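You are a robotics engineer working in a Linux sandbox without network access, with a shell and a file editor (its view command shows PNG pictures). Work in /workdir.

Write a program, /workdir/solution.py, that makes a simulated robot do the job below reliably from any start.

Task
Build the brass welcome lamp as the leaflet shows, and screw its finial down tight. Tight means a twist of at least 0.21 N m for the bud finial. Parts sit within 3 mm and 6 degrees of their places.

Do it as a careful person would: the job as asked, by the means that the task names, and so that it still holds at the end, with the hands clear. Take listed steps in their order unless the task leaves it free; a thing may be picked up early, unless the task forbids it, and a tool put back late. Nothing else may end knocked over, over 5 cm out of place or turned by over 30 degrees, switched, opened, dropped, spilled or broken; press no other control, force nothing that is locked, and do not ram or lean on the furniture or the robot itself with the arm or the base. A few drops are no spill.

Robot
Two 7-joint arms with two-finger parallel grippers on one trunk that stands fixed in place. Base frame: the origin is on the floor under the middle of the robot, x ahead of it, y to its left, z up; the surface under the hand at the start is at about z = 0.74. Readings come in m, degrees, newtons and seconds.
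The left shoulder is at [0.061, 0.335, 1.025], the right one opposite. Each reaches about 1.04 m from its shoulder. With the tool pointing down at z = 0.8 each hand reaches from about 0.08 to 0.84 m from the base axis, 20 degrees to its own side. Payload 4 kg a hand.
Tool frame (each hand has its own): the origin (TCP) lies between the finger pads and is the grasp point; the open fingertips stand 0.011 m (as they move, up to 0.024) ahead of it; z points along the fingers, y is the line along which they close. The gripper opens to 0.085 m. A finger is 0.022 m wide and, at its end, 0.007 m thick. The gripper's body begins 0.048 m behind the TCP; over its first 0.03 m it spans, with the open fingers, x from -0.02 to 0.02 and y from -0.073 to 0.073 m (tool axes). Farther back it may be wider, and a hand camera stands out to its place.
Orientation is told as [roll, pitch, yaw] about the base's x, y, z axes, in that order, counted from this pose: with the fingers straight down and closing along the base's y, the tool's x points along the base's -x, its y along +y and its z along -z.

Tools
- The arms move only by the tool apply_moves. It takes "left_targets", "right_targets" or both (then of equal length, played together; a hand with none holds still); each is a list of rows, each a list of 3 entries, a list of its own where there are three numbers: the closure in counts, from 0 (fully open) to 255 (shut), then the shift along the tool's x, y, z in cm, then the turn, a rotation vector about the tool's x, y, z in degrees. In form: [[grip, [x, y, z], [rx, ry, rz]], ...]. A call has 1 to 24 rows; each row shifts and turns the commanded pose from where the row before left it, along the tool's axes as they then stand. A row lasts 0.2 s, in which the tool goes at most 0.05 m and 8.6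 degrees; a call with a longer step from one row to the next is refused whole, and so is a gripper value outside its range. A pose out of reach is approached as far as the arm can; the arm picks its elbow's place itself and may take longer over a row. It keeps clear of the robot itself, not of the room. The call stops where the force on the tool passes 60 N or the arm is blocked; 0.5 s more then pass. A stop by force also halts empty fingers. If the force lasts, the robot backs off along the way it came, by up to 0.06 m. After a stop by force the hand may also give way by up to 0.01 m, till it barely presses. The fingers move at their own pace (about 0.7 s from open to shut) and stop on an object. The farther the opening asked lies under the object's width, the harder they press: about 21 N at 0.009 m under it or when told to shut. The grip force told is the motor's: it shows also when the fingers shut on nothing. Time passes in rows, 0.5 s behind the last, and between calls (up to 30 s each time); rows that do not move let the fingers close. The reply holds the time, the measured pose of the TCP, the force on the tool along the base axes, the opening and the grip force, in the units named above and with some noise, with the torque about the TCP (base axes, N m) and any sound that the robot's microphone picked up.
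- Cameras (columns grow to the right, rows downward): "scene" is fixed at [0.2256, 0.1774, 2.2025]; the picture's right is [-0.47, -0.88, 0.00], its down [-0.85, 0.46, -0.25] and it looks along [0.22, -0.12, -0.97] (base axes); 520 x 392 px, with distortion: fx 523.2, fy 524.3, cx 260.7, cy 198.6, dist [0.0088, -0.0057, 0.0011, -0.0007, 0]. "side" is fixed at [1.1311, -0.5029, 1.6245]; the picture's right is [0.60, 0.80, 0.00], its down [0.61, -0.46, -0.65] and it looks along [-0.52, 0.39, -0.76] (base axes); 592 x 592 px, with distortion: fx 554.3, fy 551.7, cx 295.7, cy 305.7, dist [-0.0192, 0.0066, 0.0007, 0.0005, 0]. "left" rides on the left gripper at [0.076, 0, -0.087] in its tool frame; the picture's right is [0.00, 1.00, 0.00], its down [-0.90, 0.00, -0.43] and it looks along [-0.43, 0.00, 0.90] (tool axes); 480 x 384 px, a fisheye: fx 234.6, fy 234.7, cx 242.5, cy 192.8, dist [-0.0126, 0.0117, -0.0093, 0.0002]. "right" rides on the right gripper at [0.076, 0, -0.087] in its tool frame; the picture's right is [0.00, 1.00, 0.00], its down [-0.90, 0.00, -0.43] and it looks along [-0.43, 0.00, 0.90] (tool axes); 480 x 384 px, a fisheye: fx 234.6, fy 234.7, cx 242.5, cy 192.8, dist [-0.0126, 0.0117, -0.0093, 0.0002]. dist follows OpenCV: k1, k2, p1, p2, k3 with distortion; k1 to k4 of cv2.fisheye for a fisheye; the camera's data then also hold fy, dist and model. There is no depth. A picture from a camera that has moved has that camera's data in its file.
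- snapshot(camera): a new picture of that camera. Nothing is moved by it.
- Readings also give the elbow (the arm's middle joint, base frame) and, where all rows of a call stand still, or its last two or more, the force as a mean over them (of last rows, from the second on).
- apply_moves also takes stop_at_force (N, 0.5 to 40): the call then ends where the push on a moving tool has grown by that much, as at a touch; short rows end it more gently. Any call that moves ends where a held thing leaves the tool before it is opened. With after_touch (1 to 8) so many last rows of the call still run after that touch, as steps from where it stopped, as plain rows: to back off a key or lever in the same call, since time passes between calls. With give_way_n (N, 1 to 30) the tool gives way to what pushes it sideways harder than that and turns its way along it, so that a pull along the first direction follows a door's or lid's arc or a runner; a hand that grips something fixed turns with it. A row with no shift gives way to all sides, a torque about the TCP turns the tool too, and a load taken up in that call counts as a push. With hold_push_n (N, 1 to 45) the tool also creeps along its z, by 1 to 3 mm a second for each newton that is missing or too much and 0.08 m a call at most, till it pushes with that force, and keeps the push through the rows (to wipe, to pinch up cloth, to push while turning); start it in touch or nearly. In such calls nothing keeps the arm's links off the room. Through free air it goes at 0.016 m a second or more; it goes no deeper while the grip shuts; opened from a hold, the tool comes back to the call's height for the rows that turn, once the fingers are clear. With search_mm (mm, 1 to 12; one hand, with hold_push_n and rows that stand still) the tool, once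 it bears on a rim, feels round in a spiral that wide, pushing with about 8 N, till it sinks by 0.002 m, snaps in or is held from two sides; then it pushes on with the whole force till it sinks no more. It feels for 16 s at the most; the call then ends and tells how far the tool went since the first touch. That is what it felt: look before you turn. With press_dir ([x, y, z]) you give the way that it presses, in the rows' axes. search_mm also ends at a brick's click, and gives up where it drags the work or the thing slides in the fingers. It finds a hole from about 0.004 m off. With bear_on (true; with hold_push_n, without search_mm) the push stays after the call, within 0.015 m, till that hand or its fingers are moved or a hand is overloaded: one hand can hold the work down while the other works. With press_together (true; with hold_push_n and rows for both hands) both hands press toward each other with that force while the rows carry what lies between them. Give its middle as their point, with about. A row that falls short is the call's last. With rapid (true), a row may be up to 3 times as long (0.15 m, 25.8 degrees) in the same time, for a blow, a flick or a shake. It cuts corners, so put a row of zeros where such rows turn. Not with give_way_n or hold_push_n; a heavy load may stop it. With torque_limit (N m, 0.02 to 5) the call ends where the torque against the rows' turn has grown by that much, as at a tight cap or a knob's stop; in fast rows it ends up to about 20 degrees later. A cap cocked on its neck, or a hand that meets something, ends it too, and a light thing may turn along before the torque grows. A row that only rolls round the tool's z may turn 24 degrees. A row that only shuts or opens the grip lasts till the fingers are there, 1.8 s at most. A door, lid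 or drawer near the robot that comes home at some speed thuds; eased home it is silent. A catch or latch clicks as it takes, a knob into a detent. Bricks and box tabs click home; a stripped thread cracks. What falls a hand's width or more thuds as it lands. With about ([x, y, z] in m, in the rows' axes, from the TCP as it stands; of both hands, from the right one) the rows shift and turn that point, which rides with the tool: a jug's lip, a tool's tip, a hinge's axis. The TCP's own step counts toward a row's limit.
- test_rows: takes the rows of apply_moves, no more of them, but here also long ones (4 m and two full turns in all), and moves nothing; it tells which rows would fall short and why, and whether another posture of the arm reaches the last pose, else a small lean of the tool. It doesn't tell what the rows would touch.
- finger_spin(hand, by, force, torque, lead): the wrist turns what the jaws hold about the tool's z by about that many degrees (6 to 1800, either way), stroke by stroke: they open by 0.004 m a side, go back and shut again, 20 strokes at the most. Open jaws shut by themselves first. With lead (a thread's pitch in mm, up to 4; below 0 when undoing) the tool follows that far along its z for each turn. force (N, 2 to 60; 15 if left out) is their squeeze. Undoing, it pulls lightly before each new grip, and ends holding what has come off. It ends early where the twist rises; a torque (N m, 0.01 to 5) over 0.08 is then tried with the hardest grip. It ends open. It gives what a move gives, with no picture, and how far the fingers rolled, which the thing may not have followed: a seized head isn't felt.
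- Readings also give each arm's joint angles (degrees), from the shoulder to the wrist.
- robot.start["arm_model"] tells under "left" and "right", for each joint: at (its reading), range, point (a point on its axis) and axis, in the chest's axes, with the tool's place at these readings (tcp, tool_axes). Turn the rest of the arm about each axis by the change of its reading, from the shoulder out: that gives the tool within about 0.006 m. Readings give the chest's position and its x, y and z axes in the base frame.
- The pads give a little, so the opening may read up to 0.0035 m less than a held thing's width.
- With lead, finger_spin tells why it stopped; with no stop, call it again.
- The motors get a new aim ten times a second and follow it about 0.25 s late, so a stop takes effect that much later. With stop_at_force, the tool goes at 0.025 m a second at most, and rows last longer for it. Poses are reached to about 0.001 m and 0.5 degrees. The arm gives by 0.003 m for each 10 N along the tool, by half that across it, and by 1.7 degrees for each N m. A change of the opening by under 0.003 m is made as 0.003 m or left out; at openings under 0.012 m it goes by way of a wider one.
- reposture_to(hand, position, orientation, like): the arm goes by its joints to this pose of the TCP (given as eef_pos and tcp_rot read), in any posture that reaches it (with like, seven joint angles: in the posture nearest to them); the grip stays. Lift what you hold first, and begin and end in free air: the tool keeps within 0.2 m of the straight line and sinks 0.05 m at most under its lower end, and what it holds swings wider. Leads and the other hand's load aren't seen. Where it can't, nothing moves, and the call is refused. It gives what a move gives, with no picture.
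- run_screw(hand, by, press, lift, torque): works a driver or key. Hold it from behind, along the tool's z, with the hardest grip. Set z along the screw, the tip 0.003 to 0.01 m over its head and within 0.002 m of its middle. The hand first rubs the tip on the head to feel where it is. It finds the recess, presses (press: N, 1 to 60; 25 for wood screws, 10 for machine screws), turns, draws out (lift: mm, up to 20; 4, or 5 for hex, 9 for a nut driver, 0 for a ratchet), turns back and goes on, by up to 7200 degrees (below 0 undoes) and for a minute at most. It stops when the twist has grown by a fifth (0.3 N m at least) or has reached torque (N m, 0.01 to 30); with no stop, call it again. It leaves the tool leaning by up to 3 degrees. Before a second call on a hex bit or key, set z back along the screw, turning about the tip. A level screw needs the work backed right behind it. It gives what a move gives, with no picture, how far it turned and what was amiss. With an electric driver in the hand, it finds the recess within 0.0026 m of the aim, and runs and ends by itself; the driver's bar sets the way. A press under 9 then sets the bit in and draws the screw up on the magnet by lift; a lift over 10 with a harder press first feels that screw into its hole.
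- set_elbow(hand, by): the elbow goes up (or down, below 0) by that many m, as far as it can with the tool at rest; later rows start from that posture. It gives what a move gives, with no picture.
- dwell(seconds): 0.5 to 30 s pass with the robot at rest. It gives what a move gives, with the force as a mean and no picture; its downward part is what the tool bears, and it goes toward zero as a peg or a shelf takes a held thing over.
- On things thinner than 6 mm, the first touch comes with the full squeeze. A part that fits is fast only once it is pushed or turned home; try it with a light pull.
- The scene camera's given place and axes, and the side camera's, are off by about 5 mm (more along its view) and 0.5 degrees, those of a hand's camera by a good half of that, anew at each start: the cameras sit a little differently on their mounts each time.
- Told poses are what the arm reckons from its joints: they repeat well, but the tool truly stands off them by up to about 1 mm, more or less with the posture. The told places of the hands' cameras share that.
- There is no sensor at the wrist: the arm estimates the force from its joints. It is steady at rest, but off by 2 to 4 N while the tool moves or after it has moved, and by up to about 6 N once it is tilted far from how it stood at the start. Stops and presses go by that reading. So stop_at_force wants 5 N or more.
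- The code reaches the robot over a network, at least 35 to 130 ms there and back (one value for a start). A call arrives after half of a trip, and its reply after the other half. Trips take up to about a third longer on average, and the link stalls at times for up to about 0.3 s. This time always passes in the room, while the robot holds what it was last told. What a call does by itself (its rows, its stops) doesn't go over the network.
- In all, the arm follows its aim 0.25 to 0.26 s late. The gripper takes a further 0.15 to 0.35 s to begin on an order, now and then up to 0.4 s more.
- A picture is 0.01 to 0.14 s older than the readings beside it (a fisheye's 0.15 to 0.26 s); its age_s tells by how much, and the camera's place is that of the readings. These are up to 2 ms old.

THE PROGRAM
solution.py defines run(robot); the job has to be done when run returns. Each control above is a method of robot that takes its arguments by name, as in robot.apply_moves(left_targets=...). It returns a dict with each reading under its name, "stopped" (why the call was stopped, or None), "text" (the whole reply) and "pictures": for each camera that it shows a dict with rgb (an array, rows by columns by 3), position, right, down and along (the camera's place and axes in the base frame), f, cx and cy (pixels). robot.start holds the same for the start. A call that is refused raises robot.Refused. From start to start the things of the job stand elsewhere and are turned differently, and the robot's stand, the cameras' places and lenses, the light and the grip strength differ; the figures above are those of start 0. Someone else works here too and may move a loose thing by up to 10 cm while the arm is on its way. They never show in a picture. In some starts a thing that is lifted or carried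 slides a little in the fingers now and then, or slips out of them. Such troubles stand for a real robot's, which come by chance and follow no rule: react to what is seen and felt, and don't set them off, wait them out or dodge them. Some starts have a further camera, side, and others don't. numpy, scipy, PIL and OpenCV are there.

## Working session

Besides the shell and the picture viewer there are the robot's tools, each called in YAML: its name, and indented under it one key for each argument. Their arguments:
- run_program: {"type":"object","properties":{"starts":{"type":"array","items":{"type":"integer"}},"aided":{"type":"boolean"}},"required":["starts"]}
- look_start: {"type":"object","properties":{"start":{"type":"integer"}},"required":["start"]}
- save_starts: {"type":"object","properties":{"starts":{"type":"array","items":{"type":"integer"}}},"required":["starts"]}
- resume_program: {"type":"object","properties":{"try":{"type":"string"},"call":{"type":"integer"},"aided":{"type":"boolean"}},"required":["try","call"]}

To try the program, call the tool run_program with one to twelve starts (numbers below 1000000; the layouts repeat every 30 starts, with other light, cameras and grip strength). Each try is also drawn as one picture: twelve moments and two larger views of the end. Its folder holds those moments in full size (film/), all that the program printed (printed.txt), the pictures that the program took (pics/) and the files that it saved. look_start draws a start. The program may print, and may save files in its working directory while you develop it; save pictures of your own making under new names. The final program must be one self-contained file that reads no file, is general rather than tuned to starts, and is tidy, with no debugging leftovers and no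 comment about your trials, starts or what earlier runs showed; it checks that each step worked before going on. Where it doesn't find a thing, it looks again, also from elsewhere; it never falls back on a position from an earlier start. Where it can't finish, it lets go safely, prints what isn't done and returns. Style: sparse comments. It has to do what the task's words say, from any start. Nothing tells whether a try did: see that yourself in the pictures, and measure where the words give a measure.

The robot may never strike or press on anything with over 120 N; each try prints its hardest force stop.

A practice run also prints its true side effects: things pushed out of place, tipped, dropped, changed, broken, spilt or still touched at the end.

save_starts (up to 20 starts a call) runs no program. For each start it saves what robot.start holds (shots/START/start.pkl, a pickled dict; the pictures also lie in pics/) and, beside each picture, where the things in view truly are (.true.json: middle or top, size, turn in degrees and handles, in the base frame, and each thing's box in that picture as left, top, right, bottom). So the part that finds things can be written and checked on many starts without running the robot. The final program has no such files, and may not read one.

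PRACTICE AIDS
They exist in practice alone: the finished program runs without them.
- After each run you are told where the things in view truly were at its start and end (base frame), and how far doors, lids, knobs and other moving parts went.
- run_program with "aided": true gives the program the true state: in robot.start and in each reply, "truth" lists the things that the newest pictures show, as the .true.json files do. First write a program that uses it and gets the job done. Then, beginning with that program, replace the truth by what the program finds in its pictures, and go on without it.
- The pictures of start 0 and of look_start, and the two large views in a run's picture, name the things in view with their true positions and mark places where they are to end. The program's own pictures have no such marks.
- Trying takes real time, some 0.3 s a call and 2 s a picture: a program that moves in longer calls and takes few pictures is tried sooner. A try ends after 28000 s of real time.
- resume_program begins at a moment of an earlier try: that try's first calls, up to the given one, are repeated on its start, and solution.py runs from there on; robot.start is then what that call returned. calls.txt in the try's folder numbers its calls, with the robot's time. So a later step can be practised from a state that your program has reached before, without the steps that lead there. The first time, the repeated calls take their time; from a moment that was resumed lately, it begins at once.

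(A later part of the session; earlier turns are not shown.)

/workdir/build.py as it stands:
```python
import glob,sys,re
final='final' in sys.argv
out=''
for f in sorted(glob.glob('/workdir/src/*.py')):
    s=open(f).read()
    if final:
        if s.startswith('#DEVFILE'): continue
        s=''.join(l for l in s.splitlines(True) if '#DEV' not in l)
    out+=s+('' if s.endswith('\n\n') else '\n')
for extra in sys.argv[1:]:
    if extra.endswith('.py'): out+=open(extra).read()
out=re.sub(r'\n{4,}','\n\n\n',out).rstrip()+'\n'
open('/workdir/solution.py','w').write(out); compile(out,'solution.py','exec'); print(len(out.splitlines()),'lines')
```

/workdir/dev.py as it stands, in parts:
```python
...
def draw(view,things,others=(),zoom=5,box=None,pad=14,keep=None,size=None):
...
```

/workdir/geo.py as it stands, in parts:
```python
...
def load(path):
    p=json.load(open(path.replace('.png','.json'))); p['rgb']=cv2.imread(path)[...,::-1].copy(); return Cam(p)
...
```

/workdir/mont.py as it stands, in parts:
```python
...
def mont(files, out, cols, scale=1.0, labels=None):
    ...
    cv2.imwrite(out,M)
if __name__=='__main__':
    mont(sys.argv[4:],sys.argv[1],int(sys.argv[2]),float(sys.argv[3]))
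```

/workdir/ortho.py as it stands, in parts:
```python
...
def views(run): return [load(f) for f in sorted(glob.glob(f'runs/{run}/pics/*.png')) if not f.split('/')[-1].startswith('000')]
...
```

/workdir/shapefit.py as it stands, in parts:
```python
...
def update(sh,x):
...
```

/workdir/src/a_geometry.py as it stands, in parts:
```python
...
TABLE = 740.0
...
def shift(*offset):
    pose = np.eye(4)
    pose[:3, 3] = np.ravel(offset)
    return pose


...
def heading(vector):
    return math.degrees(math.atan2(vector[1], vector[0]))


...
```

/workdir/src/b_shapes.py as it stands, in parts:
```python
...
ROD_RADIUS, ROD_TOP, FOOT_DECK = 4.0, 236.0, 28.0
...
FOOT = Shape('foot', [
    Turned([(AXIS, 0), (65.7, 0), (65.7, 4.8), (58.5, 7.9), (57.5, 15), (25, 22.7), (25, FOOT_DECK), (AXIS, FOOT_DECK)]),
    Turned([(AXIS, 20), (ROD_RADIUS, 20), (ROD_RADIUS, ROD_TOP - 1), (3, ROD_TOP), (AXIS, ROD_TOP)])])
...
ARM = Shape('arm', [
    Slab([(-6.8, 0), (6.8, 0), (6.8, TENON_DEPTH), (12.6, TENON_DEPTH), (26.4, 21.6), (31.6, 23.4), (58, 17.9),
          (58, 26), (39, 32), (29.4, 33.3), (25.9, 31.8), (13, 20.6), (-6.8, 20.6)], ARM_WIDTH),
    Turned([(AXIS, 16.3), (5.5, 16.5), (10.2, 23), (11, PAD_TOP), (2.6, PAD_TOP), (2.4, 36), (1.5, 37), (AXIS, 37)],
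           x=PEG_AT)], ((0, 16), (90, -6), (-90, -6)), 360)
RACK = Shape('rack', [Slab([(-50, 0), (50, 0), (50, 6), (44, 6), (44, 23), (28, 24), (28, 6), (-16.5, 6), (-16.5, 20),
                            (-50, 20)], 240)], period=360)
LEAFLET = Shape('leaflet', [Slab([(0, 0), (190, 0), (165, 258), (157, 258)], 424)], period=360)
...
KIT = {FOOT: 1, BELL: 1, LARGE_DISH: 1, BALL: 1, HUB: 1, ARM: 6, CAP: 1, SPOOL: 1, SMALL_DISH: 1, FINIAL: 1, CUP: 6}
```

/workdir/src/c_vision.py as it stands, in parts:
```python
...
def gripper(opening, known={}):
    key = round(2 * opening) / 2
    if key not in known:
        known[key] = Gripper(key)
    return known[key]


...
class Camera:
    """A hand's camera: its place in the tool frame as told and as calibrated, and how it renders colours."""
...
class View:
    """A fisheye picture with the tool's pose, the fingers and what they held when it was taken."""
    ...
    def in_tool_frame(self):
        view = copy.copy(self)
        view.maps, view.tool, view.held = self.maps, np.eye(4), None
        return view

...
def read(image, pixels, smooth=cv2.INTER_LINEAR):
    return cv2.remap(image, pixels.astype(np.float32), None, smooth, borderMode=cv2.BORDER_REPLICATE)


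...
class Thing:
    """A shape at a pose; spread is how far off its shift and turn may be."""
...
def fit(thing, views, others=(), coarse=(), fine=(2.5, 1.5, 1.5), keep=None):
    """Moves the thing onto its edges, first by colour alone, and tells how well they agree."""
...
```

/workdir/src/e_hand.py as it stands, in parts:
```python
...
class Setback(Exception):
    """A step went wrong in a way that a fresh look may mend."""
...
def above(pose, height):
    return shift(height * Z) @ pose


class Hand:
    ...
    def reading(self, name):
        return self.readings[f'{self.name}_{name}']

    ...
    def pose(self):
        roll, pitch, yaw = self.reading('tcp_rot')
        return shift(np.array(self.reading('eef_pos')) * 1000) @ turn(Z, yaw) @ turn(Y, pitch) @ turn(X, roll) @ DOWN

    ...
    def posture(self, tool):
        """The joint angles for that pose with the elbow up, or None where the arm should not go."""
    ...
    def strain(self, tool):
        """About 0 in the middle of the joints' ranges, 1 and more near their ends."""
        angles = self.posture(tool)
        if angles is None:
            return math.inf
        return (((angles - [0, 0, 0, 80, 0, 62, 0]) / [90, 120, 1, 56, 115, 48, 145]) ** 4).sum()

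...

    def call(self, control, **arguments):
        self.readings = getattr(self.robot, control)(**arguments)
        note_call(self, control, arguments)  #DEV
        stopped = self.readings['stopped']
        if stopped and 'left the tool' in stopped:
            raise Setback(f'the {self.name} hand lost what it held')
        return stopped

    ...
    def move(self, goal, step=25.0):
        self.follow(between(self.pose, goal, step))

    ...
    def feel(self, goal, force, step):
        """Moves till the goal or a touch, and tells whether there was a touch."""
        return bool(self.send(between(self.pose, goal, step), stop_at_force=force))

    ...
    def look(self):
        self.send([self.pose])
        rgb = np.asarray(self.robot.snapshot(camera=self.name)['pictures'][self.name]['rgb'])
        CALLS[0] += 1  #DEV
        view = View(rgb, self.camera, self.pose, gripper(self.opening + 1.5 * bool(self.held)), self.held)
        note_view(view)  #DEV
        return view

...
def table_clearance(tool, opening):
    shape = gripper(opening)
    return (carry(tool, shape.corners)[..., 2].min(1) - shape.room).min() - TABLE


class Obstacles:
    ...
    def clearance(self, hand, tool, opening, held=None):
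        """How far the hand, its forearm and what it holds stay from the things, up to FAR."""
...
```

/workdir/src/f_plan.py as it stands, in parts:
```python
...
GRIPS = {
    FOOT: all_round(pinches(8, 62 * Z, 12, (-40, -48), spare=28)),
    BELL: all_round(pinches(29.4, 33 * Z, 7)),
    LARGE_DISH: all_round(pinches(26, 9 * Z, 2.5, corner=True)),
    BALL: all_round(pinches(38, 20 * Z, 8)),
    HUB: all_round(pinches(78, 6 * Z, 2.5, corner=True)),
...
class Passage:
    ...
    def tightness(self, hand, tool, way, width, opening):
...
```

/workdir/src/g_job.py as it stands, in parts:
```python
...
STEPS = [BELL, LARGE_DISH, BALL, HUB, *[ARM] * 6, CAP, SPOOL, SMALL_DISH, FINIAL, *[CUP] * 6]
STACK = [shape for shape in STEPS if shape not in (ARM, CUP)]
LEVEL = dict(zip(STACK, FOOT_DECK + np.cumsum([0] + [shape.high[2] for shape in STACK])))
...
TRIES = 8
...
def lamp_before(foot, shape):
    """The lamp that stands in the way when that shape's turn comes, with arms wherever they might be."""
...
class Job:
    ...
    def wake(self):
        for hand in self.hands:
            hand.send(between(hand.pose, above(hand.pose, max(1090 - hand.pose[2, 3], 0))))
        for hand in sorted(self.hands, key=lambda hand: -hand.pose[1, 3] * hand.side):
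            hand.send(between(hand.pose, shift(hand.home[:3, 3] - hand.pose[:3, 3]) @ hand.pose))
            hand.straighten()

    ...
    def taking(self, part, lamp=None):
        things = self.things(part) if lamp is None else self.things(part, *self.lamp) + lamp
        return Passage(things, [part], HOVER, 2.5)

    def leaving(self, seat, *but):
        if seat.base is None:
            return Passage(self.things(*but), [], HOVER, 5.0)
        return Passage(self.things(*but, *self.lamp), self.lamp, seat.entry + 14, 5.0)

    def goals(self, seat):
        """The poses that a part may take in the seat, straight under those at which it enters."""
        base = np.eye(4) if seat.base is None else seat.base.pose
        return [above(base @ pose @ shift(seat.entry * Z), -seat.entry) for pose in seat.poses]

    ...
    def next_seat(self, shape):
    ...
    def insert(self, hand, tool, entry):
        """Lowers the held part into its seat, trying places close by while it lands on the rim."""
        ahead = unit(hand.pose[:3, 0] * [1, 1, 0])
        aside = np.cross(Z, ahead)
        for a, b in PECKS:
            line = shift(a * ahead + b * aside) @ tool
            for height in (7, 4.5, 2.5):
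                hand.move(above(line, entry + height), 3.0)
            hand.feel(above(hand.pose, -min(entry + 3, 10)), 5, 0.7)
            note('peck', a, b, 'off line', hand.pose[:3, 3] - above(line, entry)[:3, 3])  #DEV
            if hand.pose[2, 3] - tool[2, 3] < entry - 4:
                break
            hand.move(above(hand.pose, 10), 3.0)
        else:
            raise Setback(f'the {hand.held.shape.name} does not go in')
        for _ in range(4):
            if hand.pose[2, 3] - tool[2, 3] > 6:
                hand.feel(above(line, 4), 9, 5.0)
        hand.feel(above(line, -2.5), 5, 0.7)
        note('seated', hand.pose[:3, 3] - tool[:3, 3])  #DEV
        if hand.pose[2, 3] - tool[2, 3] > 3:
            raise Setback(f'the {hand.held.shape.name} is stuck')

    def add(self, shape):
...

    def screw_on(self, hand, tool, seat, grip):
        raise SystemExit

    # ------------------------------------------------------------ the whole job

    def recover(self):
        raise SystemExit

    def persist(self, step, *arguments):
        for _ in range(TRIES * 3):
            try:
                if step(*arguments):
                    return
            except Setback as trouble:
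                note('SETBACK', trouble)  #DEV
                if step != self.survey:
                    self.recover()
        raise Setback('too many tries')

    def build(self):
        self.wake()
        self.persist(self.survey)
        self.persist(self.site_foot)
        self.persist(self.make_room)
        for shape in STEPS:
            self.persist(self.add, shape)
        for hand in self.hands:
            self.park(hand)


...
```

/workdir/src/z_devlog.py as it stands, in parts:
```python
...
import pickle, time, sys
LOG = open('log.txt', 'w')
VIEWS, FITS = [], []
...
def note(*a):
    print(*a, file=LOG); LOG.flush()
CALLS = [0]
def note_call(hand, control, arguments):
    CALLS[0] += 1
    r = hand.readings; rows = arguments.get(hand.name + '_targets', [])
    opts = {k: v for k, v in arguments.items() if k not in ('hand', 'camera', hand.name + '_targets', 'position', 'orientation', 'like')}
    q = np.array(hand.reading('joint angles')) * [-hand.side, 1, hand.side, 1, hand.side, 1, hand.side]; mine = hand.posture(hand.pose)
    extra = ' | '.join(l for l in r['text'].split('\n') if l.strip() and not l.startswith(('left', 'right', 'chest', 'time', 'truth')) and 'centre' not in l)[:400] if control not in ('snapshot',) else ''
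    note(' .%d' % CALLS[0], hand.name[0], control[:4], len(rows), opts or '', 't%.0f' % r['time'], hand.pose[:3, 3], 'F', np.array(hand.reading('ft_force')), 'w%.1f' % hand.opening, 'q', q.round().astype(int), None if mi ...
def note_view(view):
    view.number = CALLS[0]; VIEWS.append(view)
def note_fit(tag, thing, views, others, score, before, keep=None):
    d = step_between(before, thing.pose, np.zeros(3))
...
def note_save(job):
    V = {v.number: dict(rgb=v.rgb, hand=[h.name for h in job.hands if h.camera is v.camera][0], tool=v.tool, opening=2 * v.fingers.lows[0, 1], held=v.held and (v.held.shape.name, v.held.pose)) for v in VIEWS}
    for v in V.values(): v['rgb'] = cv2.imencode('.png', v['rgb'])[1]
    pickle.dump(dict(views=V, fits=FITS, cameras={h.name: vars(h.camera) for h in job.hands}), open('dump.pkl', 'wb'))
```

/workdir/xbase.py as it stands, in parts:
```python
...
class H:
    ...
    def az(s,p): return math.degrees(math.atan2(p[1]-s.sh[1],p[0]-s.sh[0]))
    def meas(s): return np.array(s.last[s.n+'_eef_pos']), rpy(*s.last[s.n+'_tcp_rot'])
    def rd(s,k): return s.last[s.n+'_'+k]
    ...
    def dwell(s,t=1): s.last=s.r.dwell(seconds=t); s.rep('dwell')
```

```bash
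cd /workdir; grep -n -B12 -A6 '^seated \[ 0.2' runs/014_start1/log.txt | sed 's/ q \[.*\] \[[-0-9 ]*\]//' | cut -c1-420; grep '^ .167' runs/014_start1/log.txt | cut -c130-; ls runs/014_start1
```

```text
100-fit 7 aim foot score 0.67 at [569.4 -45.8 740.3] moved [-0.1 -1.   0.1  0.  -0.  -0. ] doubt [0.46, 0.55, 0.29]
101-fit 8 aim foot score 0.53 at [569.4 -45.2 740.1] moved [-0.1 -0.4  0.  -0.  -0.  -0. ] doubt [0.21, 0.58, 0.28]
102-fit 9 check_hold bell sleeve score 0.81 at [16.6  0.1 44.4] moved [ 0.1  0.2 -0.3 -0.3 -0.2  0.2] doubt [0.31, 0.17, 0.5]
103-fit 10 check_hold bell sleeve score 0.80 at [16.5  0.1 44.5] moved [ 0.   0.2 -0.2 -0.2 -0.1  0.1] doubt [0.23, 0.17, 0.37]
104- .117 r appl 3  t175 [ 569.5  -54.3 1029.3] F [ 1.   1.4 -3. ] w28.9  
105- .118 r appl 1  t176 [ 569.5  -54.  1028.1] F [ 1.1  1.2 -3.1] w28.9  
106- .119 r appl 1  t177 [ 570.2  -55.1 1024.4] F [ 0.2  1.2 -2.7] w28.9  
107- .120 r appl 15 {'stop_at_force': 5} t181 [ 570.3  -54.  1015.1] F [-0.3  1.3 -2.7] w28.9  
108-peck 0 0 off line [ 0.7  0.4 -7.6]
109- .121 r appl 24 {'stop_at_force': 9} t186 [570.  -54.3 896.1] F [ 1.3 -0.3 -1.3] w28.9  
110- .122 r appl 16 {'stop_at_force': 9} t190 [569.8 -54.4 817.3] F [ 0.1  0.1 -2.5] w28.9  
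111- .123 r appl 8 {'stop_at_force': 5} t192 [569.8 -54.4 815.2] F [-0.1  0.2 -2.2] w28.9 stopped in row 8 (right hand): the force on the tool changed by as much as was asked; the commanded pose now lies on the row's line, as far along as the tool got stopped in row 8 (right hand): the force on the tool changed by as much as was asked; the commanded pose now lies on the row's line, as far along as the tool got
112:seated [ 0.2 -0.   0.5]
113- .124 r appl 1  t194 [569.9 -54.4 815.3] F [-0.2  0.4 -0.5] w43.1  
114- .125 r appl 5  t195 [569.8 -54.5 855.4] F [ 0.3 -0.4 -2.2] w43.1  
115- .126 r appl 1  t196 [569.7 -54.5 855. ] F [ 0.4 -0.4 -2.4] w43.1  
116- .128 r appl 16  t200 [ 568.9  -55.3 1037. ] F [ 0.3  2.3 -1.8] w43.1  
117- .129 r appl 1  t201 [ 568.8  -55.3 1037.1] F [ 0.5  2.2 -1.8] w43.1  
118-fit 11 add bell sleeve score 0.53 at [570.2 -44.8 768.2] moved [ 0.8  0.4  0.1  0.4 -0.3 -0. ] doubt [0.3, 0.77, 0.64]
 0  73 -47  61 -65] stopped in row 5 (left hand): the force on the tool changed by as much as was asked; the commanded pose now lies on the row's line, as far along as the tool got stopped in row 5 (left hand): the force on the tool changed by as much as was asked; the commanded pose now lies on the row's line, as far along as the tool got
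calls.txt
dump.pkl
film
film.png
log.txt
pics
printed.txt
solution.py
```

```bash
cd /workdir; tail -3 runs/014_start1/calls.txt | cut -c1-200
python3 - <<'E'
import re
s=open('src/z_devlog.py').read()
s=s.replace("""    extra = ' | '.join(l for l in r['text'].split('\\n') if l.strip() and not l.startswith(('left', 'right', 'chest', 'time', 'truth')) and 'centre' not in l)[:400] if control not in ('snapshot',) else ''
""","""    extra = ' | '.join(l for l in r['text'].split('\\n') if l.strip() and not l.startswith(('left', 'right', 'chest', 'time', 'truth', 'stopped in row')) and 'centre' not in l)[:700] if control not in ('snapshot',) else ''
    stopped = (r['stopped'] or '').replace('the force on the tool changed by as much as was asked', 'TOUCH').split('; the commanded')[0].replace('stopped in ', '')
    dq = '' if mine is None or np.abs(q - mine).max() < 12 else 'q %s %s' % (q.round().astype(int), mine.round().astype(int))
""")
s=s.replace("""'q', q.round().astype(int), None if mine is None else mine.round().astype(int), r['stopped'] or '', extra)""","""'M', np.array(hand.reading('moment')).round(2).tolist(), dq, stopped, extra)""")
s=s.replace("""cameras={h.name: vars(h.camera) for h in job.hands}), open('dump.pkl', 'wb'))""","""cameras={h.name: vars(h.camera) for h in job.hands}), open('dump.pkl', 'wb'))
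    pickle.dump(STATES, open('states.pkl', 'wb'))
STATES = {}
SHAPES = {s.name: s for s in (*KIT, RACK, LEAFLET)}
def note_state(job, step):
    pack = lambda things: [(t.shape.name, t.pose, t.spread) for t in things]
    note('STEP', step, 'call', CALLS[0], 'cpu %.0f' % time.process_time(), 'clock %.0f' % (time.time() - T0))
    STATES[CALLS[0]] = copy.deepcopy(dict(step=step, things={k: pack(getattr(job, k)) for k in ('furniture', 'loose', 'lamp')},
        rest={k: v for k, v in vars(job).items() if k not in ('furniture', 'loose', 'lamp', 'robot', 'hands')},
        hands=[dict({k: v for k, v in vars(h).items() if k not in ('robot', 'camera', 'readings', 'held')}, camera=vars(h.camera), held=None) for h in job.hands]))
T0 = time.time()
def restore(robot, state, call):
    job = Job.__new__(Job); job.robot = robot; vars(job).update(state['rest']); job.hands = []; CALLS[0] = call
    for k, things in state['things'].items(): setattr(job, k, [Thing(SHAPES[n], p, s) for n, p, s in things])
    for h in state['hands']:
        hand = Hand.__new__(Hand); vars(hand).update(h); hand.robot, hand.readings = robot, robot.start
        hand.camera = Camera.__new__(Camera); vars(hand.camera).update(h['camera']); job.hands.append(hand)
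    readings = robot.dwell(seconds=0.5); CALLS[0] += 1
    for hand in job.hands: hand.readings = readings
    return job""")
open('src/z_devlog.py','w').write(s)
s=open('build.py').read()
s=s.replace("out=re.sub(","""if 'resume' in sys.argv:
    import pickle,base64,zlib
    run,call=sys.argv[sys.argv.index('resume')+1:][:2]; call=int(call)
    st=pickle.load(open(f'/workdir/runs/{run}/states.pkl','rb'))[call]
    out=out.replace('    job = Job(robot)\\n','    job = restore(robot, STATE, %d)\\n'%call)
    out+='\\nimport base64, zlib\\nSTATE = pickle.loads(zlib.decompress(base64.b64decode(%r)))\\n'%base64.b64encode(zlib.compress(pickle.dumps(st)))
out=re.sub(""",1)
open('build.py','w').write(s)
E
cat > dump.py <<'E'
"""python3 dump.py RUN fit [fit...] : overlays of recorded fits -> v/d.png"""
from dev import *
SH={s.name:s for s in (*KIT,RACK,LEAFLET)}
def load_dump(run):
    D=pickle.load(open(f'/workdir/runs/{run}/dump.pkl','rb')); C={}
    for n,c in D['cameras'].items(): C[n]=Camera.__new__(Camera); vars(C[n]).update(c)
    class Lazy(dict):
        def __missing__(s,n):
            v=D['views'][n]; s[n]=View(cv2.imdecode(v['rgb'],1),C[v['hand']],v['tool'],gripper(v['opening']),v['held'] and Thing(SH[v['held'][0]],v['held'][1])); s[n].number=n; return s[n]
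    return D,C,Lazy()
def get_fit(D,V,k):
    f=D['fits'][k]; views=[V[n].in_tool_frame() if f['local'] else V[n] for n in f['views']]
    return Thing(SH[f['shape']],f['pose'],f['spread']),views,[Thing(SH[n],p) for n,p in f['others'] if not np.allclose(p,f['before']) and not np.allclose(p,f['pose'])]
if __name__=='__main__':
    D,C,V=load_dump(sys.argv[1]); ims=[]
    for k in sys.argv[2:]:
        k,_,sel=k.partition(':'); t,views,others=get_fit(D,V,int(k))
        if sel: views=[views[int(c)] for c in sel]
        for v in views:
            im=draw(v,[t],others,size=(400,400)); cv2.putText(im,f'{k}/{v.number}',(3,14),0,0.5,(255,255,255),1); ims.append(im)
    mont(ims,'/workdir/v/d.png',min(3,len(ims)))
E
cat mont.py
```

```text
165 252.3 s apply_moves
166 254.6 s apply_moves
167 256.2 s apply_moves
import sys, cv2, numpy as np
def mont(files, out, cols, scale=1.0, labels=None):
    ims=[cv2.imread(f) if isinstance(f,str) else f for f in files]
    ims=[cv2.resize(i,None,fx=scale,fy=scale,interpolation=cv2.INTER_CUBIC if scale>=1 else cv2.INTER_AREA) for i in ims]
    h=max(i.shape[0] for i in ims); w=max(i.shape[1] for i in ims)
    rows=(len(ims)+cols-1)//cols
    M=np.zeros((rows*h,cols*w,3),np.uint8)
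    for k,i in enumerate(ims):
        r,c=divmod(k,cols); M[r*h:r*h+i.shape[0],c*w:c*w+i.shape[1]]=i
        l=labels[k] if labels else (files[k][-28:] if isinstance(files[k],str) else '')
        cv2.putText(M,str(l),(c*w+3,r*h+14),0,0.45,(0,255,255),1)
    cv2.imwrite(out,M)
if __name__=='__main__':
    mont(sys.argv[4:],sys.argv[1],int(sys.argv[2]),float(sys.argv[3]))
```

```bash
cd /workdir; python3 - <<'E'
s=open('src/g_job.py').read()
s=s.replace("""        hand.feel(above(line, -2.5), 5, 0.7)
        note('seated', hand.pose[:3, 3] - tool[:3, 3])  #DEV
        if hand.pose[2, 3] - tool[2, 3] > 3:
            raise Setback(f'the {hand.held.shape.name} is stuck')
""","""        for force in (6, 9, 12):
            hand.feel(above(line, -2.5), force, 0.7)
            note('seated', hand.pose[:3, 3] - tool[:3, 3])  #DEV
            if hand.pose[2, 3] - tool[2, 3] < 1.5:
                break
        if hand.pose[2, 3] - tool[2, 3] > 5:
            raise Setback(f'the {hand.held.shape.name} is stuck')
""")
s=s.replace("""    def screw_on(self, hand, tool, seat, grip):
        raise SystemExit
""","""    def screw_on(self, hand, tool, seat, grip):
        for height in (7, 4.5, 2.5):
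            hand.move(above(tool, seat.entry + height), 3.0)
        hand.feel(above(tool, 0), 5, 0.7)
        note('finial touch', hand.pose[:3, 3] - tool[:3, 3])  #DEV
        hand.held = None
        for _ in range(4):
            hand.call('finger_spin', hand=hand.name, by=1080, force=20, torque=0.3, lead=1.25)
            note('spin', hand.pose[:3, 3] - tool[:3, 3], hand.readings['text'][-600:])  #DEV
            hand.asked = hand.opening
            hand.look()
        raise SystemExit
""")
s=s.replace("""    def persist(self, step, *arguments):
        for _ in range(TRIES * 3):
            try:
""","""    def persist(self, step, *arguments):
        for _ in range(TRIES * 3):
            note_state(self, step.__name__ + str([a.name for a in arguments]))  #DEV
            try:
""")
s=s.replace("""        self.wake()
        self.persist(self.survey)
        self.persist(self.site_foot)
        self.persist(self.make_room)
        for shape in STEPS:
            self.persist(self.add, shape)
""","""        if not self.lamp:
            self.wake()
            self.persist(self.survey)
        if len(self.lamp) == 1:
            self.persist(self.site_foot)
            self.persist(self.make_room)
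        for shape in STEPS[len(self.lamp) - 1:]:
            self.persist(self.add, shape)
""")
open('src/g_job.py','w').write(s)
s=open('src/e_hand.py').read()
s=s.replace("def call(self, control, **arguments):","def call(self, control, /, **arguments):")
open('src/e_hand.py','w').write(s)
E
python3 build.py
```

```text
1698 lines
```

run_program:
  starts: [1,4]

```text
start 1: the program ran to its end; ended at 1418 s after 1204 calls; force stops 0; side effects: none; picture: runs/015_start1/film.png
truly, at the start (base frame, m): lamp foot middle [0.602, -0.087, 0.858], turned -92.0 degrees; bell sleeve middle [0.732, -0.064, 0.758], turned -125.0 degrees; large drip dish middle [0.672, 0.1, 0.749], turned -80.0 degrees; ball sleeve middle [0.435, 0.312, 0.76], turned -81.0 degrees; arm hub middle [0.537, 0.307, 0.752], turned -129.0 degrees; lamp arm middle [0.453, -0.174, 0.75], turned 43.0 degrees; oil cup middle [0.552, -0.217, 0.753], turned -64.0 degrees; lamp arm middle [0.371, -0.26, 0.75], turned 65.0 degrees; oil cup middle [0.691, -0.323, 0.753], turned 161.0 degrees; lamp arm middle [0.528, -0.365, 0.765], turned -3.0 degrees; oil cup middle [0.649, -0.519, 0.753], turned -7.0 degrees; lamp arm middle [0.398, -0.5, 0.75], turned -64.0 degrees; oil cup middle [0.76, -0.224, 0.753], turned -40.0 degrees; lamp arm middle [0.556, -0.44, 0.761], turned 171.0 degrees; oil cup middle [0.737, -0.453, 0.753], turned 176.0 degrees; lamp arm middle [0.399, -0.366, 0.75], turned -140.0 degrees
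truly, at the end (base frame, m): lamp foot middle [0.566, -0.044, 0.858], turned -88.0 degrees; bell sleeve middle [0.567, -0.043, 0.785], turned -110.0 degrees; large drip dish middle [0.567, -0.043, 0.812], turned -90.0 degrees; ball sleeve middle [0.567, -0.043, 0.841], turned -69.0 degrees; arm hub middle [0.566, -0.043, 0.873], turned -134.0 degrees; lamp arm middle [0.4, -0.181, 0.75], turned 60.0 degrees; oil cup middle [0.552, -0.217, 0.753], turned -64.0 degrees; lamp arm middle [0.525, -0.086, 0.882], turned -134.0 degrees; oil cup middle [0.691, -0.323, 0.753], turned 161.0 degrees; lamp arm middle [0.55, 0.014, 0.882], turned 106.0 degrees; oil cup middle [0.649, -0.519, 0.753], turned -7.0 degrees; lamp arm middle [0.608, -0.001, 0.882], turned 46.0 degrees; oil cup middle [0.76, -0.224, 0.753], turned -40.0 degrees; lamp arm middle [0.582, -0.101, 0.882], turned -74.0 degrees; oil cup middle [0.737, -0.453, 0.753], turned 176.0 degrees; lamp arm middle [0.509, -0.029, 0.882], turned 166.0 degrees
Not done: too many tries 10

start 4: the program ran to its end; ended at 263 s after 174 calls; force stops 0; side effects: wl bell is still touched; picture: runs/015_start4/film.png
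truly, at the start (base frame, m): lamp foot middle [0.514, 0.159, 0.858], turned 180.0 degrees; bell sleeve middle [0.372, 0.193, 0.758], turned -56.0 degrees; large drip dish middle [0.555, 0.37, 0.749], turned -87.0 degrees; ball sleeve middle [0.692, 0.166, 0.76], turned -28.0 degrees; arm hub middle [0.391, 0.593, 0.752], turned 152.0 degrees; lamp arm middle [0.326, -0.118, 0.75], turned -176.0 degrees; oil cup middle [0.602, 0.007, 0.753], turned -86.0 degrees; lamp arm middle [0.44, 0.028, 0.75], turned -33.0 degrees; oil cup middle [0.633, -0.338, 0.753], turned -127.0 degrees; lamp arm middle [0.358, 0.062, 0.75], turned -86.0 degrees; oil cup middle [0.631, -0.206, 0.753], turned -91.0 degrees; lamp arm middle [0.427, -0.352, 0.75], turned -159.0 degrees; oil cup middle [0.749, -0.146, 0.753], turned 92.0 degrees; lamp arm middle [0.334, -0.041, 0.75], turned 52.0 degrees; oil cup middle [0.529, -0.229, 0.753], turned 9.0 degrees; lamp arm middle [0.335, -0.222, 0.75], turned 83.0 degrees
truly, at the end (base frame, m): lamp foot middle [0.496, 0.115, 0.858], turned 179.0 degrees; bell sleeve middle [0.372, 0.193, 0.818], turned -56.0 degrees; large drip dish middle [0.555, 0.37, 0.749], turned -87.0 degrees; ball sleeve middle [0.692, 0.166, 0.76], turned -28.0 degrees; arm hub middle [0.391, 0.593, 0.752], turned 152.0 degrees; lamp arm middle [0.326, -0.118, 0.75], turned -176.0 degrees; oil cup middle [0.602, 0.007, 0.753], turned -86.0 degrees; lamp arm middle [0.507, -0.452, 0.75], turned -30.0 degrees; oil cup middle [0.633, -0.338, 0.753], turned -127.0 degrees; lamp arm middle [0.358, 0.062, 0.75], turned -86.0 degrees; oil cup middle [0.631, -0.206, 0.753], turned -91.0 degrees; lamp arm middle [0.427, -0.352, 0.75], turned -159.0 degrees; oil cup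 middle [0.749, -0.146, 0.753], turned 92.0 degrees; lamp arm middle [0.334, -0.041, 0.75], turned 52.0 degrees; oil cup middle [0.529, -0.229, 0.753], turned 9.0 degrees; lamp arm middle [0.335, -0.222, 0.75], turned 83.0 degrees
Not done:  1
```

```bash
cd /workdir; grep -v '^ \.' runs/015_start1/log.txt | grep -v '^fit\|^survey' | cut -c1-150 | head -64; echo; grep -v '^ \.' runs/015_start4/log.txt | tail -12 | cut -c1-170
```

```text
STEP survey[] call 6 cpu 1 clock 7
STEP site_foot[] call 60 cpu 22 clock 52
SITE [602.  -87.4] [561.7 -36. ]
STEP site_foot[] call 85 cpu 23 clock 69
SITE [566.3 -44.4] [566.3 -44.4]
STEP make_room[] call 85 cpu 24 clock 70
STEP add['bell sleeve'] call 85 cpu 25 clock 71
ADD bell sleeve [732.1 -64.1 757.5] right (29.4, 43.4, 0.33851239669421485) cost 0.76 way [0. 0. 1.]
peck 0 0 off line [-0.1  0.6 -6.8]
seated [0.1 0.  0.4]
STEP add['large dish'] call 128 cpu 26 clock 98
ADD large dish [670.9 100.2 749.1] left (26, 40.0, 0.5289256198347108) cost 0.84 way [0. 0. 1.]
peck 0 0 off line [ 0.  -0.3 -7.2]
seated [ 0.3 -0.1  0.9]
STEP add['ball sleeve'] call 178 cpu 27 clock 130
ADD ball sleeve [434.4 312.3 760.1] left (38, 52.0, 0.5289256198347108) cost 0.74 way [0. 0. 1.]
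peck 0 0 off line [-0.2 -0.4 -7.4]
seated [-0.7 -1.5  1.6]
seated [-0.7 -1.6 -0.2]
STEP add['hub'] call 223 cpu 28 clock 161
ADD hub [536.9 307.7 752.5] left (78, 85.3, 0.5289256198347108) cost 0.75 way [0. 0. 1.]
peck 0 0 off line [ 0.5  0.1 -7.1]
seated [-0.1 -0.7 -0.5]
STEP add['arm'] call 266 cpu 30 clock 189
ADD arm [ 397.7 -500.2  751.4] right (6.6, 19.6, 0.0) cost 0.21 way [0. 0. 1.]
peck 0 0 off line [-0.4  0.6 -8.4]
seated [-0.1 -0.1  0.2]
STEP add['arm'] call 312 cpu 31 clock 217
ADD arm [ 370.7 -259.5  751.2] left (6.6, 19.6, 0.0) cost 0.54 way [0. 0. 1.]
peck 0 0 off line [-0.  -0.1 -9. ]
seated [ 0.3 -0.1 -0.1]
STEP add['arm'] call 359 cpu 31 clock 247
ADD arm [ 527.8 -365.6  765.4] right (6.6, 19.6, 0.48462809917355376) cost 1.12 way [0. 0. 1.]
peck 0 0 off line [ 0.5 -0.4 -7.4]
seated [-0.  -0.8  0.3]
STEP add['arm'] call 404 cpu 32 clock 278
ADD arm [ 556.3 -439.6  761.8] right (6.6, 19.6, 0.4) cost 1.20 way [0. 0. 1.]
peck 0 0 off line [ 0.7  0.4 -8.1]
seated [-0.2  0.3 -0.6]
STEP add['arm'] call 447 cpu 33 clock 310
ADD arm [ 398.9 -366.7  751.3] right (6.6, 19.6, 0.0) cost 2.76 way [0. 0. 1.]
peck 0 0 off line [ 0.1 -0.3 -8. ]
seated [-0.2 -0.3  0.4]
STEP add['arm'] call 485 cpu 34 clock 340
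SET ASIDE arm [ 453.3 -174.3  751.4] to [ 400.1 -180.4] left (6.6, 19.6, 0.48462809917355376)
STEP add['arm'] call 517 cpu 35 clock 361
SET ASIDE arm [ 401.4 -181.8  751.4] to [ 400.1 -180.4] left (6.6, 19.6, 0.0)
STEP add['arm'] call 548 cpu 37 clock 379
SET ASIDE arm [ 400.  -180.6  751.4] to [ 400.1 -180.4] left (6.6, 19.6, 0.0)
STEP add['arm'] call 576 cpu 38 clock 395
SET ASIDE arm [ 400.6 -180.3  751.4] to [ 400.1 -180.4] left (6.6, 19.6, 0.0)
STEP add['arm'] call 606 cpu 39 clock 413
SET ASIDE arm [ 400.9 -180.5  751.4] to [ 400.1 -180.4] left (6.6, 19.6, 0.0)
STEP add['arm'] call 638 cpu 40 clock 430
SET ASIDE arm [ 399.9 -180.7  751.4] to [ 400.1 -180.4] left (6.6, 19.6, 0.0)
STEP add['arm'] call 668 cpu 41 clock 448
SET ASIDE arm [ 400.8 -181.4  751.4] to [ 400.1 -180.4] left (6.6, 19.6, 0.0)
STEP add['arm'] call 699 cpu 42 clock 467
SET ASIDE arm [ 400.7 -180.   751.4] to [ 400.1 -180.4] left (6.6, 19.6, 0.0)
STEP add['arm'] call 730 cpu 43 clock 484
SET ASIDE arm [ 400.8 -180.2  751.4] to [ 400.1 -180.4] left (6.6, 19.6, 0.0)
STEP add['arm'] call 759 cpu 44 clock 501
SET ASIDE arm [ 400.4 -181.3  751.4] to [ 400.1 -180.4] left (6.6, 19.6, 0.0)
STEP add['arm'] call 787 cpu 45 clock 518

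fit 13 check_hold arm score 0.72 at [-15.6   0.2  41.8] moved [-0.  -0.3  0.1 -0.   0.5 -0.1] doubt [0.37, 0.36, 0.56]
fit 14 check_hold arm score 0.86 at [-16.3   0.3  38. ] moved [-0.7  0.1 -3.8 -0.5 -4.   0.1] doubt [0.58, 0.62, 1.12]
fit 15 check_hold arm score 0.86 at [-16.3   0.3  38. ] moved [-0.  0. -0. -0. -0.  0.] doubt [0.3, 0.33, 0.5]
fit 16 put_down arm score 0.73 at [ 475.8 -434.7  742.8] moved [ 0.4  0.   0.  -0.   0.  -0.2] doubt [0.44, 0.31, 0.4]
STEP make_room[] call 152 cpu 28 clock 112
STEP add['bell sleeve'] call 152 cpu 29 clock 113
ADD bell sleeve [371.6 192.4 757.5] left (29.4, 43.4, 0.33851239669421485) cost 0.46 way [0. 0. 1.]
fit 17 grasp bell sleeve score 0.64 at [372.2 192.8 740.1] moved [ 0.6  0.4  0.1 -0.   0.  -0. ] doubt [0.45, 0.24, 0.36]
fit 18 grasp bell sleeve score 0.66 at [372.4 192.7 740.2] moved [ 0.3 -0.1  0.1  0.   0.  -0. ] doubt [0.4, 0.18, 0.29]
fit 19 check_hold bell sleeve score 0.79 at [18.3  0.  43.7] moved [ 0.   0.4 -0.3  0.1 -0.9 -0.1] doubt [0.48, 0.29, 0.8]
fit 20 check_hold bell sleeve score 0.75 at [18.2 -0.  44.1] moved [-0.1  0.3  0.   0.  -0.6 -0. ] doubt [0.3, 0.31, 0.45]
SETBACK the bell sleeve cannot be set down as it is held
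```

```bash
cd /workdir; cat > st.py <<'E'
from dev import *
exec(open('/workdir/src/z_devlog.py').read().replace("LOG = open('log.txt', 'w')","LOG = sys.stdout"))
class FakeRobot:
    def __init__(s,hands):
        s.start={'time':0,'text':'','stopped':None}
        for h in hands:
            n=h['name']; s.start.update({n+'_eef_pos':h['home'][:3,3]/1000,n+'_tcp_rot':[0,0,180],n+'_width':0.0853})
    def dwell(s,**k): return s.start
def job_at(run,call):
    st=pickle.load(open(f'/workdir/runs/{run}/states.pkl','rb'))[call]
    return restore(FakeRobot(st['hands']),st,call)
E
cat > t7.py <<'E'
from st import *
job=job_at('015_start1',485); hand=job.hands[0]
hand.forearm=lambda tool: np.array([[0,0,-400.]]*3)
foot=Thing(FOOT,shift(560,0,TABLE))
for shape in STACK:
    lamp=lamp_before(foot,shape); ob=Obstacles(lamp); out=[]
    for g in GRIPS[shape][::24]:
        tool=above(foot.pose,LEVEL[shape])@g.pose
        c=min(ob.clearance(hand,above(tool,h),g.opening) for h in np.linspace(0,ROD_TOP-LEVEL[shape]+14,30))
        out.append((round(heading((-g.pose[2,2],g.pose[0,2]))),round(c,1)))
    print(shape.name,[(a,float(b)) for a,b in out])
del hand.forearm
seat=job.next_seat(ARM); goal=job.goals(seat)[0]; print(goal[:3,3],heading(goal[:3,0]))
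lv=job.leaving(seat)
for g in GRIPS[ARM]:
    tool=goal@g.pose
    print(g.pose[:3,3],'z',g.pose[:3,2],'x',g.pose[:3,0],[ (None if h.posture(tool) is None else h.posture(tool).round().astype(int).tolist()) for h in job.hands], min(lv.own.clearance(h,above(tool,d),g.opening) if h.posture(above(tool,d)) is not None else 99 for h in job.hands for d in (0,14,27)))
E
python3 t7.py
```

```text
bell sleeve [(0, -37.0), (-20, -18.7), (20, -14.0), (32, 0.7), (40, 8.8), (-45, -1.8), (45, 11.7)]
large dish [(0, -37.0), (-20, -15.9), (20, -14.0), (32, -3.6), (40, 5.9), (-45, -4.4), (45, 8.6)]
ball sleeve [(0, -37.0), (-20, -14.6), (20, -14.0), (32, -0.3), (40, 8.6), (-45, -3.1), (45, 11.4)]
hub [(0, -21.8), (-20, -13.6), (20, -13.6), (32, -2.7), (40, 6.7), (-45, 9.8), (45, 9.8)]
hub cap [(0, -21.8), (-20, -7.9), (20, -7.9), (32, 0.8), (40, 0.3), (-45, 0.3), (45, 0.3)]
spool sleeve [(0, 6.9), (-20, 8.5), (20, 8.5), (32, 11.0), (40, 12.8), (-45, 14.0), (45, 14.0)]
small dish [(0, 10.2), (-20, 9.3), (20, 9.3), (32, 9.5), (40, 9.4), (-45, 9.4), (45, 9.4)]
finial [(0, 14.0)]
[592.  -49.6 864.9] -13.977763608942634
[16.   0.  41.7] z [ 0.  0. -1.] x [-1.  0.  0.] [None, [27, 48, 0, 58, 0, 74, -140]] 3.6336576858226195
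[16.   0.  41.7] z [ 0.  0. -1.] x [1. 0. 0.] [[-35, 58, 0, 37, 0, 85, -21], [27, 48, 0, 58, 0, 74, 40]] 3.6336576858226195
[22.   0.  40.9] z [-0.3  0.  -1. ] x [-1.   0.   0.3] [None, [22, 63, 0, 30, 10, 101, -144]] 5.156592641777198
[22.   0.  40.9] z [-0.3  0.  -1. ] x [ 1.   0.  -0.3] [None, [22, 63, 0, 30, 10, 101, 36]] 5.156592641777198
[26.9  0.  38.8] z [-0.5  0.  -0.9] x [-0.9  0.   0.5] [None, None] 99
[26.9  0.  38.8] z [-0.5  0.  -0.9] x [ 0.9  0.  -0.5] [None, None] 99
[20.1  0.  44. ] z [ 0.3  0.  -1. ] x [-1.   0.  -0.3] [[-38, 46, 0, 65, 7, 55, 153], [32, 41, 0, 75, -14, 54, -127]] -0.16036791530090966
[20.1  0.  44. ] z [ 0.3  0.  -1. ] x [1.  0.  0.3] [[-38, 46, 0, 65, 7, 55, -27], [32, 41, 0, 75, -14, 54, 53]] -0.16036791530090966
[25.   0.  44.7] z [ 0.  0. -1.] x [-1.  0.  0.] [None, [26, 49, 0, 55, 0, 76, -140]] 7.808989691852556
[25.   0.  44.7] z [ 0.  0. -1.] x [1. 0. 0.] [[-35, 60, 0, 32, 0, 88, -21], [26, 49, 0, 55, 0, 76, 40]] 7.808989691852558
[29.9  0.  44. ] z [-0.3  0.  -1. ] x [-1.   0.   0.3] [None, [21, 65, 0, 25, 10, 104, -144]] 10.298263264874205
[29.9  0.  44. ] z [-0.3  0.  -1. ] x [ 1.   0.  -0.3] [None, [21, 65, 0, 25, 10, 104, 36]] 10.298263264874205
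[33.9  0.  42.3] z [-0.5  0.  -0.9] x [-0.9  0.   0.5] [None, None] 99
[33.9  0.  42.3] z [-0.5  0.  -0.9] x [ 0.9  0.  -0.5] [None, None] 99
[37.3  0.  39.7] z [-0.7  0.  -0.7] x [-0.7  0.   0.7] [None, None] 99
[37.3  0.  39.7] z [-0.7  0.  -0.7] x [ 0.7  0.  -0.7] [None, None] 99
```

```bash
cd /workdir; cat > t7.py <<'E'
from st import *
job=job_at('015_start1',485)
seat=job.next_seat(ARM); goal=job.goals(seat)[0]; part=[p for p in job.loose if p.shape is ARM][0]
lv=job.leaving(seat,part); tk=job.taking(part)
for g in GRIPS[ARM]:
    tool=goal@g.pose; h=job.hands[1]; t0=part.pose@g.pose
    print(g.pose[:3,3],'z',g.pose[:3,2],'leave %.2f %.2f'%(lv.strain(h,tool,Z),lv.tightness(h,tool,Z,g.width,g.opening)),'take %.2f %.2f'%(tk.strain(h,t0,Z),tk.tightness(h,t0,Z,g.width,g.opening)), h.posture(t0), table_clearance(t0,g.width).round(1))
E
python3 t7.py
```

```text
[16.   0.  41.7] z [ 0.  0. -1.] leave 0.94 0.00 take inf inf None 11.7
[16.   0.  41.7] z [ 0.  0. -1.] leave 0.09 0.00 take 0.03 inf [ 24.8  45.1   0.   96.4  -6.1  54.  -13.8] 11.7
[22.   0.  40.9] z [-0.3  0.  -1. ] leave 2.65 0.00 take inf inf None 9.2
[22.   0.  40.9] z [-0.3  0.  -1. ] leave 1.72 0.00 take 0.08 inf [ 27.4  56.3   0.   78.1  -8.4  76.8 -11.3] 9.2
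[26.9  0.  38.8] z [-0.5  0.  -0.9] leave inf inf take inf inf None 7.6
[26.9  0.  38.8] z [-0.5  0.  -0.9] leave inf inf take 0.56 inf [ 28.9  67.8   0.   60.8 -10.1  96.4 -10.9] 7.6
[20.1  0.  44. ] z [ 0.3  0.  -1. ] leave 0.64 inf take inf inf None 14.8
[20.1  0.  44. ] z [ 0.3  0.  -1. ] leave 0.05 inf take 0.29 inf [ 21.3  37.5   0.  111.5  -0.   31.  -21.5] 14.8
[25.   0.  44.7] z [ 0.  0. -1.] leave 0.98 0.00 take inf inf None 12.1
[25.   0.  44.7] z [ 0.  0. -1.] leave 0.12 0.00 take 0.03 inf [ 25.1  45.8   0.   94.4  -5.9  55.2 -13.7] 12.1
[29.9  0.  44. ] z [-0.3  0.  -1. ] leave inf inf take inf inf None 10.1
[29.9  0.  44. ] z [-0.3  0.  -1. ] leave inf inf take 0.09 inf [ 27.6  57.    0.   76.   -8.2  78.2 -11.3] 10.1
[33.9  0.  42.3] z [-0.5  0.  -0.9] leave inf inf take inf inf None 9.1
[33.9  0.  42.3] z [-0.5  0.  -0.9] leave inf inf take 0.65 inf [ 29.1  68.6   0.   58.5 -10.   98.  -11.1] 9.1
[37.3  0.  39.7] z [-0.7  0.  -0.7] leave inf inf take inf inf None 8.8
[37.3  0.  39.7] z [-0.7  0.  -0.7] leave inf inf take inf inf None -12.1
```

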